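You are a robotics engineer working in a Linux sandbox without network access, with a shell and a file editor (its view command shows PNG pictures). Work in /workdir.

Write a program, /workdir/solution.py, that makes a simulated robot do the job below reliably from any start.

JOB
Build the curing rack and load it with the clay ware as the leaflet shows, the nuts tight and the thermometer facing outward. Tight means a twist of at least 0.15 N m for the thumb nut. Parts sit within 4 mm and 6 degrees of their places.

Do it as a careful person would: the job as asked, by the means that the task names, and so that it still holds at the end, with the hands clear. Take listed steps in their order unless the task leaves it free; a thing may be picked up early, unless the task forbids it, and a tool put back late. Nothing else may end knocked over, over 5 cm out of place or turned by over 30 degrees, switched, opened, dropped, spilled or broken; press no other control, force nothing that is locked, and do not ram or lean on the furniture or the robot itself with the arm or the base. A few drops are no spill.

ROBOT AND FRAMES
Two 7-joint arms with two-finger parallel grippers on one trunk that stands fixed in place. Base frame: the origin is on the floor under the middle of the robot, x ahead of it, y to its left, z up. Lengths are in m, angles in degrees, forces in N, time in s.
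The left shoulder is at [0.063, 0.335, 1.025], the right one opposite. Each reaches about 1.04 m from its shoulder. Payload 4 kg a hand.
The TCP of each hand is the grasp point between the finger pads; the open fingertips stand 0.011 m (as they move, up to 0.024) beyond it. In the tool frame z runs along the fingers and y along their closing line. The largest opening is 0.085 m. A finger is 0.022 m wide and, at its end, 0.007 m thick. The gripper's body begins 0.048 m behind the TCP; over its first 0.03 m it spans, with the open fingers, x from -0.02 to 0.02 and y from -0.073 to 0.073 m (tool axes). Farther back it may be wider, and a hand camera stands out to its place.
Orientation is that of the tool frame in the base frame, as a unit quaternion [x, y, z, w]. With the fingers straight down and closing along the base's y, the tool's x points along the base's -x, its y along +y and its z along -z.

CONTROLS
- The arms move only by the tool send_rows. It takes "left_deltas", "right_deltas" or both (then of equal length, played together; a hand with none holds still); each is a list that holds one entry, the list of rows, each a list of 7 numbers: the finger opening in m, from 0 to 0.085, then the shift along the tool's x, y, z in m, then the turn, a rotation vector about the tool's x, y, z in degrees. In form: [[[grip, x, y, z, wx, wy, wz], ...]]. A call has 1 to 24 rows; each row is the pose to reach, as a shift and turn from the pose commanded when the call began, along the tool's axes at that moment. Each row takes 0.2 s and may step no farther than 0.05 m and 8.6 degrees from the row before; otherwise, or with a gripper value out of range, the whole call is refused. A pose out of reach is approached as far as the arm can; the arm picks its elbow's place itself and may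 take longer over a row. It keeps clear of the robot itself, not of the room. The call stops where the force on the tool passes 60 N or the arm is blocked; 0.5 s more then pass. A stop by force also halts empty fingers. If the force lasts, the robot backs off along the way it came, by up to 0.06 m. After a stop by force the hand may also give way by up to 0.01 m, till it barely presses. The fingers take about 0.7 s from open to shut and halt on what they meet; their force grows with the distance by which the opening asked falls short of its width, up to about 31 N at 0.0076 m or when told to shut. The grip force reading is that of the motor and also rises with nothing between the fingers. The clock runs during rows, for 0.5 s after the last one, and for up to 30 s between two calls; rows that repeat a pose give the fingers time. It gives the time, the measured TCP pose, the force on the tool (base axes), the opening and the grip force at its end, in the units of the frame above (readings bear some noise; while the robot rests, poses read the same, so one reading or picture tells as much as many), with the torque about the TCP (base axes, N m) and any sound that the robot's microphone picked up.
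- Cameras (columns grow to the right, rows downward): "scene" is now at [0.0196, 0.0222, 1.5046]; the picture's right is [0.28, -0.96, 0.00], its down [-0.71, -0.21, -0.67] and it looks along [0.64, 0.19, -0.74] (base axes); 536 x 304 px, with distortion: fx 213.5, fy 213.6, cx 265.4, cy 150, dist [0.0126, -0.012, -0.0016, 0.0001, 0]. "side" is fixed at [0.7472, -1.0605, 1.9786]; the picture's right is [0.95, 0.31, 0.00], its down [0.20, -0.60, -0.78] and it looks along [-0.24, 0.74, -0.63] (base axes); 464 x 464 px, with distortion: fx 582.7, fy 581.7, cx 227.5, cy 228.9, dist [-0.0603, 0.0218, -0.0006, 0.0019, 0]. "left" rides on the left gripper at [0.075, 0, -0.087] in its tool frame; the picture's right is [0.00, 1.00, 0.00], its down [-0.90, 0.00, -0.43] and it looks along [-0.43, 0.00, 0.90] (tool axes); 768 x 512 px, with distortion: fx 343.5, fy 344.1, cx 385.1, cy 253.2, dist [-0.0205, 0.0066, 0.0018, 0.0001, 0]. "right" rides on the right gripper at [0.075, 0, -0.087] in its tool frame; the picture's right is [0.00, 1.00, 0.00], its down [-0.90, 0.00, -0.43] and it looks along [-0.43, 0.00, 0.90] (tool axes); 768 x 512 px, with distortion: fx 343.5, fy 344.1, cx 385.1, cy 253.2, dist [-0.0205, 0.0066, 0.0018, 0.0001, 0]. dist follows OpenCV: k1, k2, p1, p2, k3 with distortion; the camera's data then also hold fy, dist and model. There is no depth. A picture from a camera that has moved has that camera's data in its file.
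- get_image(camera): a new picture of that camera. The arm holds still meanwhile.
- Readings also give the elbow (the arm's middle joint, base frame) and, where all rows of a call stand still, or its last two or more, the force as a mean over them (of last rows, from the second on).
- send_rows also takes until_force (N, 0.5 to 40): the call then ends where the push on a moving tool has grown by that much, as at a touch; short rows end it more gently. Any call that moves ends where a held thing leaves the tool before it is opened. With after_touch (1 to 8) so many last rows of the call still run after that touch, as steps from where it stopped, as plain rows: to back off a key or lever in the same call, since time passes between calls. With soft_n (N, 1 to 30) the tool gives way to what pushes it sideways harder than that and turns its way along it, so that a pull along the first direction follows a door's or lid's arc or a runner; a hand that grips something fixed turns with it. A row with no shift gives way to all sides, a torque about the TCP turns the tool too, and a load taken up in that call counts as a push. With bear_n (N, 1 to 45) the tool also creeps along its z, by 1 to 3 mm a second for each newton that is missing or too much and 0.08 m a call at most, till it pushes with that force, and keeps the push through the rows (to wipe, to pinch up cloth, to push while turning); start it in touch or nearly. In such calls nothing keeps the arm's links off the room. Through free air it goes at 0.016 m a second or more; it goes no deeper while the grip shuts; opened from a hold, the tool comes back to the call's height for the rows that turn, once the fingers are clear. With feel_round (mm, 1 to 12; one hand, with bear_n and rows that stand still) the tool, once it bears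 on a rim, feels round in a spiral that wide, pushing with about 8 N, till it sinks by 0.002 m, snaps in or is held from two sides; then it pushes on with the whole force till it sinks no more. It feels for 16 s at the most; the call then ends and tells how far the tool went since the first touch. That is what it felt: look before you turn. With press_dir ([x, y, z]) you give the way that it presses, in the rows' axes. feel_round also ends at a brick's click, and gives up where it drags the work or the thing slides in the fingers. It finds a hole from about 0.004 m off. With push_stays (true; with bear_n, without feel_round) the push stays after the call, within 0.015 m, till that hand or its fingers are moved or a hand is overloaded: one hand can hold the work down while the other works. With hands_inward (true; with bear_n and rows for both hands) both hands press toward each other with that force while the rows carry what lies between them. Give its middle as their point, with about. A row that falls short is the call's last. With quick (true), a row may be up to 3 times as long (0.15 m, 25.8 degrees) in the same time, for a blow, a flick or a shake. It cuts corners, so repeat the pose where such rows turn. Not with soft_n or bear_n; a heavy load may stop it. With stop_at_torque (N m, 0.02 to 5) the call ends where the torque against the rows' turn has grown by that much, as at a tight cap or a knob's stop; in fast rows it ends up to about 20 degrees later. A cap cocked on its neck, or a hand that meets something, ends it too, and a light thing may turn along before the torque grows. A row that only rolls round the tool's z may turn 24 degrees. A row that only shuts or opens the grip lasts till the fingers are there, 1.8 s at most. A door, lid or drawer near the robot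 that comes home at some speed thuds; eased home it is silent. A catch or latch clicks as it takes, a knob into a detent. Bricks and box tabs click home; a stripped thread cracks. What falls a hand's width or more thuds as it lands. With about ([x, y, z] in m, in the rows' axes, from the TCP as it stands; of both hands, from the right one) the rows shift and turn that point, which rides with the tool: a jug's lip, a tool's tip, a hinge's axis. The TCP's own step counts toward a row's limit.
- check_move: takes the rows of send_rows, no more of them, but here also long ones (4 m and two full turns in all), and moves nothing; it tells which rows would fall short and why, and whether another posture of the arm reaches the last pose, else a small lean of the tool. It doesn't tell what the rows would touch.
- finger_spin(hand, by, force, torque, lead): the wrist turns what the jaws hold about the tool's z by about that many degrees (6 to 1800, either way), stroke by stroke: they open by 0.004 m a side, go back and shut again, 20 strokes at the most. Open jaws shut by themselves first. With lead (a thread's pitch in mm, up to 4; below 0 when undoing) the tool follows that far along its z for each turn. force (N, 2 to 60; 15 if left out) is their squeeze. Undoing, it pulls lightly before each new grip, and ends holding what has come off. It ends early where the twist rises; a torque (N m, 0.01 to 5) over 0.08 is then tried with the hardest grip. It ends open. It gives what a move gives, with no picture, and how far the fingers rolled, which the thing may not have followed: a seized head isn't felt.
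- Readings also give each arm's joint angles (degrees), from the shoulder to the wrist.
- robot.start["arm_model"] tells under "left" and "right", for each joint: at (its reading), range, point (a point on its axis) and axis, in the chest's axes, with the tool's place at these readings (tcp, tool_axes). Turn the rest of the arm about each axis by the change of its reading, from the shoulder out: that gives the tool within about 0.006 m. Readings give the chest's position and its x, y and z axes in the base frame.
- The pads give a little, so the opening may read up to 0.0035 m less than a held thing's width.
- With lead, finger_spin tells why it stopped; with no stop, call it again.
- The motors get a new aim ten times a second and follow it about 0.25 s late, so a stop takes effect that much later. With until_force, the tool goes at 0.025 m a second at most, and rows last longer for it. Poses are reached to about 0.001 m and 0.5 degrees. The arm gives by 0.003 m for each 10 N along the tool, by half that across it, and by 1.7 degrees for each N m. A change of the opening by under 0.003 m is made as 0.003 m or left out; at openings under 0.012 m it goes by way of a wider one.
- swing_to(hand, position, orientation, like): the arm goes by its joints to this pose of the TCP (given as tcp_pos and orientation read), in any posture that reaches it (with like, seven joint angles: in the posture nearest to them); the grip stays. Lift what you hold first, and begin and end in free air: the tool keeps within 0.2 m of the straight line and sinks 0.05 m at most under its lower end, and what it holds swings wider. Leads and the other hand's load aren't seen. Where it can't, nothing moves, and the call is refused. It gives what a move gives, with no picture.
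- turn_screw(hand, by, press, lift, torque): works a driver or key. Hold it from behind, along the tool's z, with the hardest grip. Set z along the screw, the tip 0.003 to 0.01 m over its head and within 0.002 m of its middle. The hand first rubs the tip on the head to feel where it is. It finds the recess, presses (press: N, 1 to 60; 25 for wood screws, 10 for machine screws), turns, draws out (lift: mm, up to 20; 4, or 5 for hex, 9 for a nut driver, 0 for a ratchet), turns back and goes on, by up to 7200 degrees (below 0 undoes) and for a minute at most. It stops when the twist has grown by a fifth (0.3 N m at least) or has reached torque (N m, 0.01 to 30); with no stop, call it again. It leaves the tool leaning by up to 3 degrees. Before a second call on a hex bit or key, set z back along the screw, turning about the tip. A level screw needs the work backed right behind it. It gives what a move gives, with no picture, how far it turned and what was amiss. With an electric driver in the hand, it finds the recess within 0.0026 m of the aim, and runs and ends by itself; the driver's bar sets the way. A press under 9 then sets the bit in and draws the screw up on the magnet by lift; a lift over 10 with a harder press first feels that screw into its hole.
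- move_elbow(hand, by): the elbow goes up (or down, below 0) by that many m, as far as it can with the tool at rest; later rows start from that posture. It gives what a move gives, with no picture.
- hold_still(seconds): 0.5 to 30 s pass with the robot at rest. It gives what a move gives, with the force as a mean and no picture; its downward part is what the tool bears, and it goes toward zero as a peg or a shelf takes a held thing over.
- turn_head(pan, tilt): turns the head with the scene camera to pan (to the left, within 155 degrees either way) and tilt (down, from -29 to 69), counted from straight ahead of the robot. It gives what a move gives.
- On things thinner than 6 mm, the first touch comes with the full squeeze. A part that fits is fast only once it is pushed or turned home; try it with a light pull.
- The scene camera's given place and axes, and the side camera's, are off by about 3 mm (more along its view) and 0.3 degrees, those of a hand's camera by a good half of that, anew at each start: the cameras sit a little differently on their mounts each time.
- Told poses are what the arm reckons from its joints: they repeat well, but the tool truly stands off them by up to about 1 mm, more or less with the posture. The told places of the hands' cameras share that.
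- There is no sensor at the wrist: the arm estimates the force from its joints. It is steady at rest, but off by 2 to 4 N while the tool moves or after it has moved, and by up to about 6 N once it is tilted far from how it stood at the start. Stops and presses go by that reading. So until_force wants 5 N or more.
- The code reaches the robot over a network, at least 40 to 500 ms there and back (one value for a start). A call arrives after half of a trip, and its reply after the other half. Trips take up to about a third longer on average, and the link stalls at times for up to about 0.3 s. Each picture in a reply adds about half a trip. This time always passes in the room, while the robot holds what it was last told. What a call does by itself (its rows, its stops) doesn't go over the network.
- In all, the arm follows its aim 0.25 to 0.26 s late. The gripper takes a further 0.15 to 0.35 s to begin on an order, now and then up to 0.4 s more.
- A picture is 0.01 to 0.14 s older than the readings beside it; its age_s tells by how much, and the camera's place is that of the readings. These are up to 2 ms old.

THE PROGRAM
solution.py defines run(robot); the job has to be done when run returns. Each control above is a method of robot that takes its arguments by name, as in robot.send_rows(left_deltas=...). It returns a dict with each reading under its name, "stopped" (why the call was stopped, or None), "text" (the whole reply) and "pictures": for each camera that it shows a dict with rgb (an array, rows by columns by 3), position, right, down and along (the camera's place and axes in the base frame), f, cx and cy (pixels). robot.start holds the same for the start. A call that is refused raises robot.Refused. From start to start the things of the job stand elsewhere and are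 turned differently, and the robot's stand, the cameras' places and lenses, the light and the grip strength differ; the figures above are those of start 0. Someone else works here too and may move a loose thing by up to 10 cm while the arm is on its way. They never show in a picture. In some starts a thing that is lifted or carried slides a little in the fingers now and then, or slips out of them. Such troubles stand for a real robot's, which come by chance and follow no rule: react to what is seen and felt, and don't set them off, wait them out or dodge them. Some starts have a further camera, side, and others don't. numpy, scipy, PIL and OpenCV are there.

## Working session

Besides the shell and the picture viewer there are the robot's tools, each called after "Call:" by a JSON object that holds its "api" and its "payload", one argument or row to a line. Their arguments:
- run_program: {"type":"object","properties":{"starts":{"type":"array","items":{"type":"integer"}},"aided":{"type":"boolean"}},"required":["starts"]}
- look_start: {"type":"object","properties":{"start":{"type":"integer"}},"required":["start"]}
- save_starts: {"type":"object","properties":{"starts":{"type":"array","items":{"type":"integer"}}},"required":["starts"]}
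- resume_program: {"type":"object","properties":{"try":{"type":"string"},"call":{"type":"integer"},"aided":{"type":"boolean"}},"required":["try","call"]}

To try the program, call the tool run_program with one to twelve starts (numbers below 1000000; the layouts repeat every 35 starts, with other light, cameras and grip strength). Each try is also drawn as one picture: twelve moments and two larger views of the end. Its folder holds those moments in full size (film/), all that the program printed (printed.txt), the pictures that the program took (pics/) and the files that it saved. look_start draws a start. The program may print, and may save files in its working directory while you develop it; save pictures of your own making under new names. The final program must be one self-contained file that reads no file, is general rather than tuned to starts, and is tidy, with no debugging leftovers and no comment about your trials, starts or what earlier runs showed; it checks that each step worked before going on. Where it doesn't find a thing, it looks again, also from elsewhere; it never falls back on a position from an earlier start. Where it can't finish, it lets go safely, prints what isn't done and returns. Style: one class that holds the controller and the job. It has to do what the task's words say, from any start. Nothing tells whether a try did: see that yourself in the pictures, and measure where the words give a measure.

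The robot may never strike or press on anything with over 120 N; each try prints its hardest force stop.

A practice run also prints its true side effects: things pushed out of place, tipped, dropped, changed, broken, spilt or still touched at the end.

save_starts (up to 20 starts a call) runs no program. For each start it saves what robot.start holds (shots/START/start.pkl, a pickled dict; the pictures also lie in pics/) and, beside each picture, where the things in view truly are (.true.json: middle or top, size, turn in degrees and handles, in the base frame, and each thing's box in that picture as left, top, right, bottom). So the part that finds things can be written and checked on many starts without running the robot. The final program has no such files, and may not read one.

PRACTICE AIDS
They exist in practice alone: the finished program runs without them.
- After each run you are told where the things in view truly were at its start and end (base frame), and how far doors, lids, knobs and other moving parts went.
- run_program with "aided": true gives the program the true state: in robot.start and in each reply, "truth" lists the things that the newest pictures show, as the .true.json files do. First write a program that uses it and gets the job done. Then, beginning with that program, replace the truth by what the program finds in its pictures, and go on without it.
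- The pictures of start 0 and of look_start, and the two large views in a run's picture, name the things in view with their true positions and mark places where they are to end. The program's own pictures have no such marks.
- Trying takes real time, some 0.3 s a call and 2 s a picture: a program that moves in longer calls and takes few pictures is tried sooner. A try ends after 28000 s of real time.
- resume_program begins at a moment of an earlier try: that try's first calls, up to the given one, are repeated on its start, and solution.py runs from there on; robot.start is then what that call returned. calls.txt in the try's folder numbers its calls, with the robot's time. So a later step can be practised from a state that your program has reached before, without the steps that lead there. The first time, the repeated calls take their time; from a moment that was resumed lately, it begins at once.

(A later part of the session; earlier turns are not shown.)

View /workdir/dev/a.png

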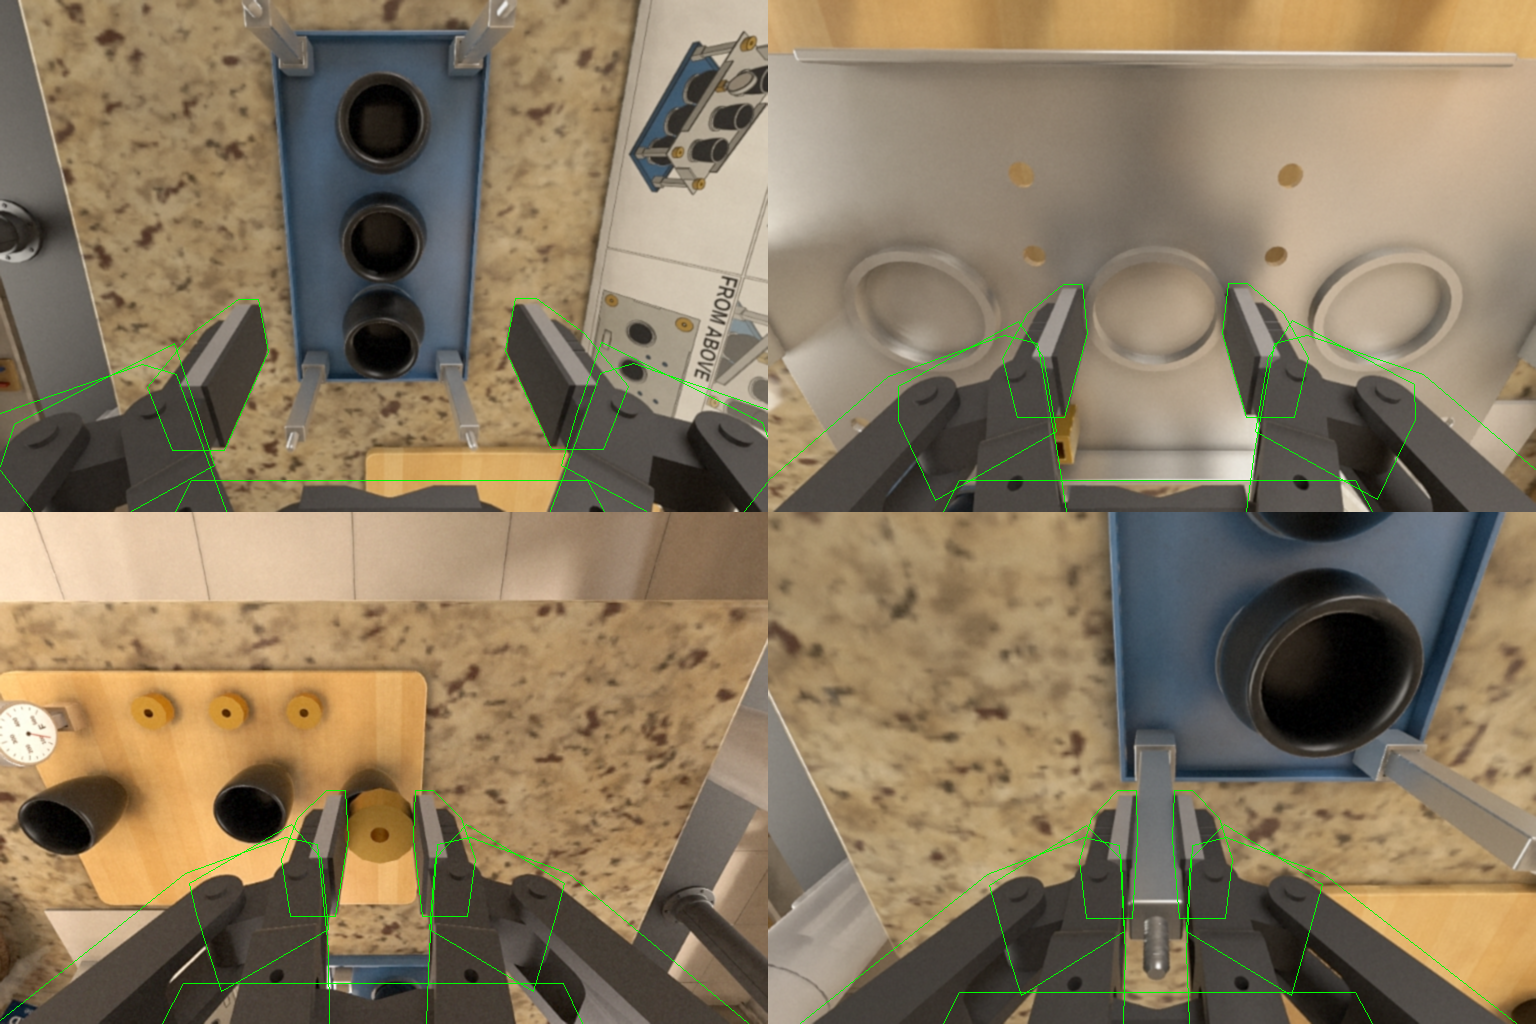

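```bash
cd /workdir; ls; ls runs dev src; cat src/p1.py; cat src/p2.py
```

```text
dev
pics
runs
shots
solution.py
src
start0
dev:
E.npy
a.png
all.txt
b.png
ba.py
base.py
c.png
c1.py
c2.py
c3.py
cam.py
d.png
ef.py
fcal.py
lib.py
m1.py
m2.py
m3.py
m4.py
scenes0.png
scenes1.png
scenes2.png
sheet.py
show.py
t1.py
t2.py
t3.py
truth.py
vis.py
x_007_start14_left.npy
x_007_start14_right.npy
x_007_start2_left.npy
x_007_start2_right.npy
xl0.npy

runs:
002_start1
005_start0
006_start0
007_start14
007_start2
008_start3
009_start3
010_start3
011_start3
012_start3
013_start3
014_start3
015_start3
016_start3
017_start3
018_start37
018_start40
018_start43
018_start49
018_start50
018_start52
018_start54
018_start57
018_start59
018_start62
018_start66
018_start68

src:
p1.py
p2.py
"""Builds the curing rack, loads the clay ware and fits the thermometer.

Every part is described once, by convex solids and drawn edges. That description
serves to find the part in the hand cameras' pictures, to measure it there, and to
keep the hands clear of it. Poses are 4 x 4 matrices, lengths metres, angles degrees.
A part's own frame has its origin in the middle of its foot and z upward.
"""
import itertools
from functools import lru_cache
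from types import SimpleNamespace as Record

import cv2
import numpy as np
from scipy.optimize import least_squares
from scipy.spatial import ConvexHull
from scipy.spatial.transform import Rotation

# ---------------------------------------------------------------------- poses


def shift(x=0.0, y=0.0, z=0.0):
    pose = np.eye(4)
    pose[:3, 3] = x, y, z
    return pose


def turn(x=0.0, y=0.0, z=0.0):
    """The turn by a rotation vector."""
    pose = np.eye(4)
    pose[:3, :3] = cv2.Rodrigues(np.radians([x, y, z], dtype=float))[0]
    return pose


def inverse(pose):
    return np.linalg.inv(pose)


def carry(pose, points):
    """Points of a frame in its parent frame; pose may be a stack of poses."""
    return np.asarray(points) @ np.swapaxes(pose[..., :3, :3], -1, -2) + pose[..., None, :3, 3]


def rotation_vector(pose):
    return Rotation.from_matrix(pose[:3, :3]).as_rotvec(degrees=True)


def norm(vectors):
    return np.linalg.norm(vectors, axis=-1)


def angle_between(a, b):
    return np.degrees(np.arccos(np.clip(a @ b / (norm(a) * norm(b)), -1, 1)))


def heading(pose):
    return np.degrees(np.arctan2(pose[1, 0], pose[0, 0]))


UP = np.array([0.0, 0.0, 1.0])
DOWN = turn(y=180)

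# --------------------------------------------------------------------- shapes


def solid(points, skin=None, edges=(), tint=None):
    """A convex solid. skin holds dense surface points where it is curved."""
    points = np.asarray(points, float)
    planes = np.unique(ConvexHull(points).equations.round(6), axis=0)
    middle = (points.min(0) + points.max(0)) / 2
    return Record(points=points, planes=planes, skin=skin, edges=list(edges), tint=tint,
                  middle=middle, radius=norm(points - middle).max())


def line(a, b):
    """Sample points along a straight edge, each with the edge's direction."""
    a, b = np.asarray(a, float), np.asarray(b, float)
    count = int(np.clip(round(2 + norm(b - a) / 0.012), 2, 12)) if norm(b - a) > 0.006 else 0
    along = ((np.arange(count) + 1) / (count + 1))[:, None]
    return np.hstack([a + along * (b - a), np.tile((b - a) / norm(b - a), (count, 1))])


def circle(radius, pose, count=24):
    a = (np.arange(count) + 0.5) * 2 * np.pi / count
    rim, along = np.c_[np.cos(a), np.sin(a), 0 * a], np.c_[-np.sin(a), np.cos(a), 0 * a]
    return np.hstack([carry(pose, radius * rim), along @ pose[:3, :3].T])


def rectangle(length, width, pose):
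    corners = carry(pose, np.array([[1, 1, 0], [-1, 1, 0], [-1, -1, 0], [1, -1, 0]]) * [length / 2, width / 2, 0])
    return np.vstack([line(corners[i - 1], corners[i]) for i in range(4)])


def box(length, width, height, pose, tint=None):
    """A box that stands on the origin of pose."""
    corners = carry(pose, list(itertools.product((-length / 2, length / 2), (-width / 2, width / 2), (0, height))))
    edges = [rectangle(length, width, pose @ shift(z=height))]
    if height > 0.006:
        edges += [rectangle(length, width, pose)] + [line(corners[i], corners[i + 1]) for i in range(0, 8, 2)]
    return solid(corners, edges=edges, tint=tint)


def lathe(heights, radii, pose=np.eye(4), tint=None):
    """A body of revolution about the z axis of pose."""
    def rings(count):
        return np.vstack([circle(r, pose @ shift(z=z), count)[:, :3] for z, r in zip(heights, radii)])
    return solid(rings(12), skin=rings(60), tint=tint)


def ring(inner, outer, height, pose):
    wall = lathe((0, height), (outer, outer), pose)
    return solid(wall.points, edges=[circle(r, pose @ shift(z=height)) for r in (inner, outer)])


def socket(inner, outer, height, pose, tint=None):
    tube = box(outer, outer, height, pose, tint)
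    tube.edges.append(rectangle(inner, inner, pose @ shift(z=height)))
    return tube


def kind(name, solids, marks=(), symmetry=1, lying=(), **handling):
    """A kind of part. symmetry counts its like positions about z; lying lists its fallen poses."""
    points = np.vstack([s.points for s in solids])
    middle = (points.min(0) + points.max(0)) / 2
    rests = [shift(z=-carry(pose, points)[:, 2].min()) @ pose for pose in lying]
    return Record(name=name, solids=solids, edges=np.vstack([e for s in solids for e in s.edges] + list(marks)),
                  points=points, middle=middle, radius=norm(points - middle).max(), symmetry=symmetry,
                  spins=np.array([turn(z=360 * i / symmetry) for i in range(symmetry)]), lying=rests, **handling)


# ---------------------------------------------------------------------- parts

COUNTER, BOARD = 0.915, 0.925
FLOOR, PLATE, SHOULDER, STUD = 0.004, 0.0033, 0.095, 0.013
CORNERS = [(x, y) for x in (-0.132, 0.132) for y in (-0.063, 0.063)]
RINGS = (-0.08, 0.0, 0.08)
BRASS_SOCKET = shift(-0.0417, -0.0577, PLATE)
ROUND = 24
DIAL = shift(z=0.045) @ turn(x=90)

PAN = kind(
    "pan",
    [box(0.3, 0.165, FLOOR, np.eye(4), "blue")]
    + [socket(0.0147, 0.0208, 0.024, shift(x, y, FLOOR)) for x, y in CORNERS]
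    + [ring(0.0262, 0.03, 0.005, shift(x, 0, FLOOR)) for x in RINGS]
    + [solid(box(0.3, 0.002, 0.0136, shift(y=y)).points) for y in (-0.0815, 0.0815)]
    + [solid(box(0.002, 0.165, 0.0136, shift(x=x)).points) for x in (-0.149, 0.149)],
    [rectangle(0.3, 0.165, shift(z=0.0136))], symmetry=2)
POT = kind(
    "pot",
    [lathe((0, .006, .015, .025, .033, .042, .055, .0595), (.0236, .027, .0315, .0355, .0348, .0313, .029, .028),
           tint="dark")],
    [circle(0.0235, shift(z=0.059))], symmetry=ROUND, lying=[turn(y=95), turn(y=180)])
BEAKER = kind(
    "beaker",
    [lathe((0, .006, .015, .025, .035, .045, .0515), (.018, .0202, .0237, .0254, .0263, .0265, .0256), tint="dark")],
    [circle(0.023, shift(z=0.051))], symmetry=ROUND, lying=[turn(y=85), turn(y=180)])
POST = kind(
    "post",
    [box(0.014, 0.014, SHOULDER, np.eye(4)),
     lathe((0, .01, .012, STUD), (.003, .003, .0022, .0005), shift(z=SHOULDER))],
    symmetry=4, lying=[turn(y=90)])
DECK = kind(
    "deck",
    [box(0.301, 0.165, PLATE, np.eye(4)), socket(0.0107, 0.017, 0.013, BRASS_SOCKET, "brass")]
    + [ring(0.0222, 0.026, 0.0052, shift(x, 0, PLATE)) for x in RINGS]
    + [box(0.17, 0.002, 0.0132, shift(0, y, PLATE)) for y in (-0.0815, 0.0815)]
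    + [box(0.003, 0.048, 0.0287, shift(x, 0, PLATE)) for x in (-0.149, 0.149)],
    [circle(0.0044, shift(x, y, PLATE), 12) for x, y in CORNERS]
    + [circle(0.0036, shift(x, y, PLATE), 10) for x in (-0.042, 0.042) for y in (0.022, 0.05)])
NUT = kind(
    "nut",
    [lathe((0.004, 0.0148), (0.0128, 0.0128), tint="brass"), solid(lathe((0, 0.004), (0.007, 0.007)).points)],
    [circle(0.0128, shift(z=0.0148)), circle(0.003, shift(z=0.0148), 12)],
    symmetry=ROUND, lying=[turn(y=90), turn(y=180)])
THERMOMETER = kind(
    "thermometer",
    [lathe((-0.007, 0.007), (0.022, 0.022), DIAL), box(0.01, 0.01, 0.024, np.eye(4))],
    [circle(r, DIAL @ shift(z=z)) for r, z in ((0.022, 0.007), (0.022, -0.007), (0.0194, 0.0075))],
    lying=[turn(x=90), turn(x=-90)])
SHEET = shift(z=0.002) @ turn(y=-60) @ shift(x=0.15)
LEAFLET = kind(
    "leaflet",
    [solid(list(itertools.product((0, 0.2), (-0.21, 0.21), (0,))) + [(0.15, y, 0.26) for y in (-0.21, 0.21)])],
    [rectangle(0.3, 0.42, SHEET)])


def thing(kind_of, pose):
    return Record(kind=kind_of, pose=pose)


def middle_of(part):
    return carry(part.pose, part.kind.middle)[0]


# ----------------------------------------------------------------------- hand

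CAMERA = shift(0.075, 0, -0.0872) @ turn(y=-25.512) @ turn(z=90)


def fingertip(opening):
    """How far the fingertips stand beyond the TCP."""
    return np.sqrt(0.0575 ** 2 - (opening / 2 - 0.0055) ** 2) - 0.033


@lru_cache(maxsize=None)
def hand_kind(millimetres):
    """The hand at an opening, in the tool frame, with probe points on its surface."""
    y, z = millimetres / 2000, fingertip(millimetres / 1000)
    sections = [(0.011, [(y, z), (y + .0068, z), (y + .0135, z - .018), (y + .0135, z - .0375), (y, z - .0375)]),
                (0.0135, [(y + .002, z - .04), (y + .0135, z - .025), (y + .032, z - .049), (y + .026, z - .058)]),
                (0.0195, [(y + .002, z - .042), (y + .011, z - .039), (y + .03, z - .052), (.066, -.09), (.006, -.078)])]
    solids = [solid([(x, side * b, c) for x in (-half, half) for b, c in section])
              for half, section in sections for side in (-1, 1)]
    solids.append(solid(box(0.04, 0.06, 0.03, shift(z=-0.083)).points))
    outside = [lathe((-.2, -.15, -.11, -.085), (.047, .047, .04, .036)).points,
               box(0.03, 0.05, 0.06, shift(-0.055, 0, -0.16)).points, box(0.06, 0.05, 0.09, shift(0.078, 0, -0.17)).points]
    corners = [s.points for s in solids]
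    probes = np.vstack(corners + [(p + np.roll(p, len(p) // 2, 0))[:len(p) // 2] / 2 for p in corners] + outside)
    return Record(solids=solids, probes=probes, middle=np.array([0, 0, -0.04]), radius=0.1)


# ------------------------------------------------------------------- pictures


def make_view(picture, opening, mount=np.eye(4)):
    """A hand camera's picture, undistorted, with its projection and the tool's pose."""
    told = shift(*picture["position"])
    told[:3, :3] = Rotation.from_matrix(np.array([picture["right"], picture["down"], picture["along"]]).T).as_matrix()
    lens = np.array([[picture["f"], 0, picture["cx"]], [0, picture.get("fy", picture["f"]), picture["cy"]], [0, 0, 1]])
    rgb = np.ascontiguousarray(picture["rgb"][..., :3], np.float32)
    maps = cv2.initUndistortRectifyMap(lens, np.array(picture.get("dist", [0] * 5), float), None, lens,
                                       rgb.shape[1::-1], cv2.CV_32FC1)
    rgb = cv2.GaussianBlur(cv2.remap(rgb, *maps, cv2.INTER_CUBIC, borderMode=cv2.BORDER_REPLICATE), (0, 0), 0.7)
    tool = told @ inverse(CAMERA)
    view = Record(rgb=np.maximum(rgb, 0), lens=lens, camera=told @ mount, tool=tool, maps={},
                  hand=thing(hand_kind(round(opening * 1000)), tool))
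    view.projection = lens @ inverse(view.camera)[:3]
    view.eye = view.camera[:3, 3]
    view.dx, view.dy = (cv2.Sobel(view.rgb, -1, i, 1 - i, scale=0.125) for i in (1, 0))
    view.clear = np.zeros(rgb.shape[:2], np.uint8)
    view.clear[4:-4, 4:-4] = 1
    for piece in view.hand.kind.solids:
        outline = cv2.convexHull(project(view, carry(tool, piece.points)).round().astype(np.int32))
        cv2.fillConvexPoly(view.clear, outline, 0)
        cv2.polylines(view.clear, [outline], True, 0, 9)
    return view


def project(view, points):
    image = points @ view.projection[:, :3].T + view.projection[:, 3]
    return image[..., :2] / np.maximum(image[..., 2:], 0.005)


def sample(image, pixels):
    """Values of an image at a two-dimensional array of pixels; zero outside it."""
    return cv2.remap(image, np.clip(pixels, -9, 9999).astype(np.float32), None, cv2.INTER_LINEAR)


def hidden(view, points, part, margin):
    """Which points the part, grown by the margin, hides from the camera."""
    back = inverse(part.pose)
    local, eye = carry(back, points), carry(back, view.eye)[0]
    sight = eye - local
    found = np.zeros(len(points), bool)
    for piece in part.kind.solids:
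        along = np.clip(((piece.middle - local) * sight).sum(1) / (sight * sight).sum(1), 0, 1)
        near = np.flatnonzero(norm(local + along[:, None] * sight - piece.middle) < piece.radius + abs(margin))
        if len(near):
            normals, offsets = piece.planes[:, :3].T, piece.planes[:, 3] - margin
            start, rate = local[near] @ normals + offsets, sight[near] @ normals + 1e-12
            cross = -start / rate
            enter = np.where(rate < 0, cross, 0).max(1).clip(0)
            found[near] |= enter < np.where(rate > 0, cross, 1).min(1)
    return found


def silhouette(view, points, count):
    """Evenly spaced points of the outline of a convex cloud, each with the outline's direction."""
    pixels = project(view, points).astype(np.float32)
    order = cv2.convexHull(pixels, returnPoints=False)[:, 0]
    order = np.r_[order, order[0]]
    length = np.r_[0, np.cumsum(norm(np.diff(pixels[order], axis=0)))]
    count = int(np.clip(length[-1] / 4, 8, count))
    steps = (np.arange(count) + 0.5) * length[-1] / count
    here, before, after = (np.stack([np.interp(steps + offset, length, points[order, i], period=length[-1] + 1e-6)
                                     for i in range(3)], 1) for offset in (0, -1.5, 1.5))
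    return np.hstack([here, (after - before) / (norm(after - before)[:, None] + 1e-12)])


def visible_edges(view, parts, others=None):
    """Points on the parts' edges that the camera sees, and the edges' normals in the picture.

    With others given, what these, the hand and the picture's border hide is left out as well."""
    edges = []
    for part in parts:
        edges.append(np.hstack([carry(part.pose, part.kind.edges[:, :3]), part.kind.edges[:, 3:] @ part.pose[:3, :3].T]))
        edges += [silhouette(view, carry(part.pose, piece.skin), 64) for piece in part.kind.solids if piece.skin is not None]
    edges = np.vstack(edges)
    points = edges[:, :3]
    pixels = project(view, points)
    along = project(view, points + 1e-4 * edges[:, 3:]) - pixels
    seen = norm(along) > 0.02 * 1e-4 * view.lens[0, 0] / norm(points - view.eye)
    blockers = [(part, -0.0005) for part in parts]
    if others is not None:
        seen &= ((pixels > 5) & (pixels < np.array(view.rgb.shape[1::-1]) - 6)).all(1)
        blockers += [(view.hand, 0.001)] + [(part, 0.0012) for part in others]
    for part, margin in blockers:
        if seen.any():
            seen[seen] = ~hidden(view, points[seen], part, margin)
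    along = along[seen] / norm(along[seen])[:, None]
    return points[seen], np.c_[along[:, 1], -along[:, 0]]


def nearest_edges(view, points, normals, reach):
    """For each point, how many pixels along its normal the best picture edge lies, and its strength."""
    steps = np.arange(-reach - 0.5, reach + 0.6, 0.5)
    pixels = project(view, points)[:, None] + steps[:, None] * normals[:, None]
    dx, dy = sample(view.dx, pixels), sample(view.dy, pixels)
    nx, ny = normals[:, 0, None, None], normals[:, 1, None, None]
    across, aside = norm(dx * nx + dy * ny), norm(dy * nx - dx * ny)
    inner = across[:, 1:-1]
    peak = (inner >= across[:, 2:]) & (inner > across[:, :-2]) & (aside[:, 1:-1] < 0.6 * inner)
    merit = peak * np.sqrt(inner) * np.exp(-(steps[1:-1] / reach) ** 2)
    rows, best = np.arange(len(points)), merit.argmax(1) + 1
    a, b, c = (across[rows, best + i] for i in (-1, 0, 1))
    return steps[best] + 0.25 * (a - c) / np.minimum(a - 2 * b + c, -1e-6), b * peak.any(1)


def fit(view, parts, others, freedom, reaches=(5, 3, 2, 2), axes=np.eye(4)):
    """Moves the parts as one body onto the picture's edges.

    freedom is the likely size of the shift along and the turn about each of the axes.
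    Returns the motion, the share of edge points that then match, and their number."""
    pivot = shift(*(middle_of(parts[0]) - axes[:3, 3])) @ axes
    scale = np.r_[freedom[:3], np.radians(freedom[3:])]
    total, motion = np.zeros(6), np.eye(4)
    for reach in (*reaches, None):
        points, normals = visible_edges(view, [thing(p.kind, motion @ p.pose) for p in parts], others)
        if len(points) < 8:
            return motion, 0.0, len(points)
        offsets, strength = nearest_edges(view, points, normals, reach or 2)
        if reach is None:
            return motion, np.mean(np.minimum(strength / 4, 1) * (abs(offsets) < 1.2)), len(points)
        pixels, arms = project(view, points), points - carry(motion, pivot[:3, 3])
        ways = [pivot[:3, i] for i in range(3)] + [np.cross(pivot[:3, i], arms) for i in range(3)]
        slopes = np.stack([((project(view, points + 1e-5 * way) - pixels) * normals).sum(1) for way in ways], 1) * scale / 1e-5
        step = np.zeros(6)
        for spread in (reach, reach / 2, reach / 4, reach / 4):
            weights = np.minimum(strength / 8, 1) / (1 + ((offsets - slopes @ step) / spread) ** 2)
            step = np.linalg.solve(slopes.T @ (slopes * weights[:, None]) + np.eye(6), slopes.T @ (weights * offsets) - total)
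        total += step
        motion = pivot @ shift(*(total * scale)[:3]) @ turn(*np.degrees(total * scale)[3:]) @ inverse(pivot)


def direction_map(view, blur):
    """Edge directions as doubled angles, so that texture averages out; and where the view is clear."""
    if blur not in view.maps:
        xx, yy, xy = ((a * b) @ np.ones(3, np.float32) for a, b in
                      ((view.dx, view.dx), (view.dy, view.dy), (view.dx, view.dy)))
        weight = view.clear / (xx + yy + 30)
        layers = cv2.merge([(xx - yy) * weight, 2 * xy * weight, view.clear.astype(np.float32)])
        view.maps[blur] = cv2.GaussianBlur(layers, (0, 0), blur)
    return view.maps[blur]


def tint_map(view, tint):
    """How well each pixel has the tint, from 0 to 1, judged against the picture's usual colour."""
    if tint not in view.maps:
        logs = np.log(view.rgb + 6)
        red, green, blue = cv2.split(logs - np.median(logs[::4, ::4][view.clear[::4, ::4] > 0], axis=0).astype(np.float32))
        value = {"dark": (-0.5 - green) / 0.5, "blue": (blue - red - 0.45) / 0.3, "brass": (green - blue - 0.3) / 0.3}[tint]
        view.maps[tint] = np.clip(value, 0, 1) * view.clear
    return view.maps[tint]


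def tint_probes(view, part):
    """The part's tint, with points that lie inside its outline and points just outside."""
    for piece in part.kind.solids:
        if piece.tint:
            middle = carry(part.pose, piece.middle)
            spokes = silhouette(view, carry(part.pose, piece.points), 12)[:, :3] - middle
            return piece.tint, middle + 0.75 * spokes, middle + 1.3 * spokes
    return None


def scan(view, part, offsets, blur):
    """How well the picture shows the part at each of the offsets from its pose."""
    points, normals = visible_edges(view, [part])
    chosen = np.linspace(0, len(points) - 1, min(len(points), 70)).astype(int)
    points, (nx, ny) = points[chosen], normals[chosen].T
    moves = (offsets @ view.projection[:, :3].T).astype(np.float32)

    def values(image, places):
        image_points = (places @ view.projection[:, :3].T + view.projection[:, 3]).astype(np.float32)[:, None] + moves
        return sample(image, image_points[..., :2] / np.maximum(image_points[..., 2:], 0.005))

    found = values(direction_map(view, blur), points)
    score = (nx * nx - ny * ny) @ found[..., 0] + 2 * nx * ny @ found[..., 1]
    score /= np.maximum(found[..., 2].sum(0), 0.6 * len(points))
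    probes = tint_probes(view, part)
    if probes:
        tint, inside, outside = probes
        score += 0.4 * (values(tint_map(view, tint), inside).mean(0) - values(tint_map(view, tint), outside).mean(0))
    return score
```

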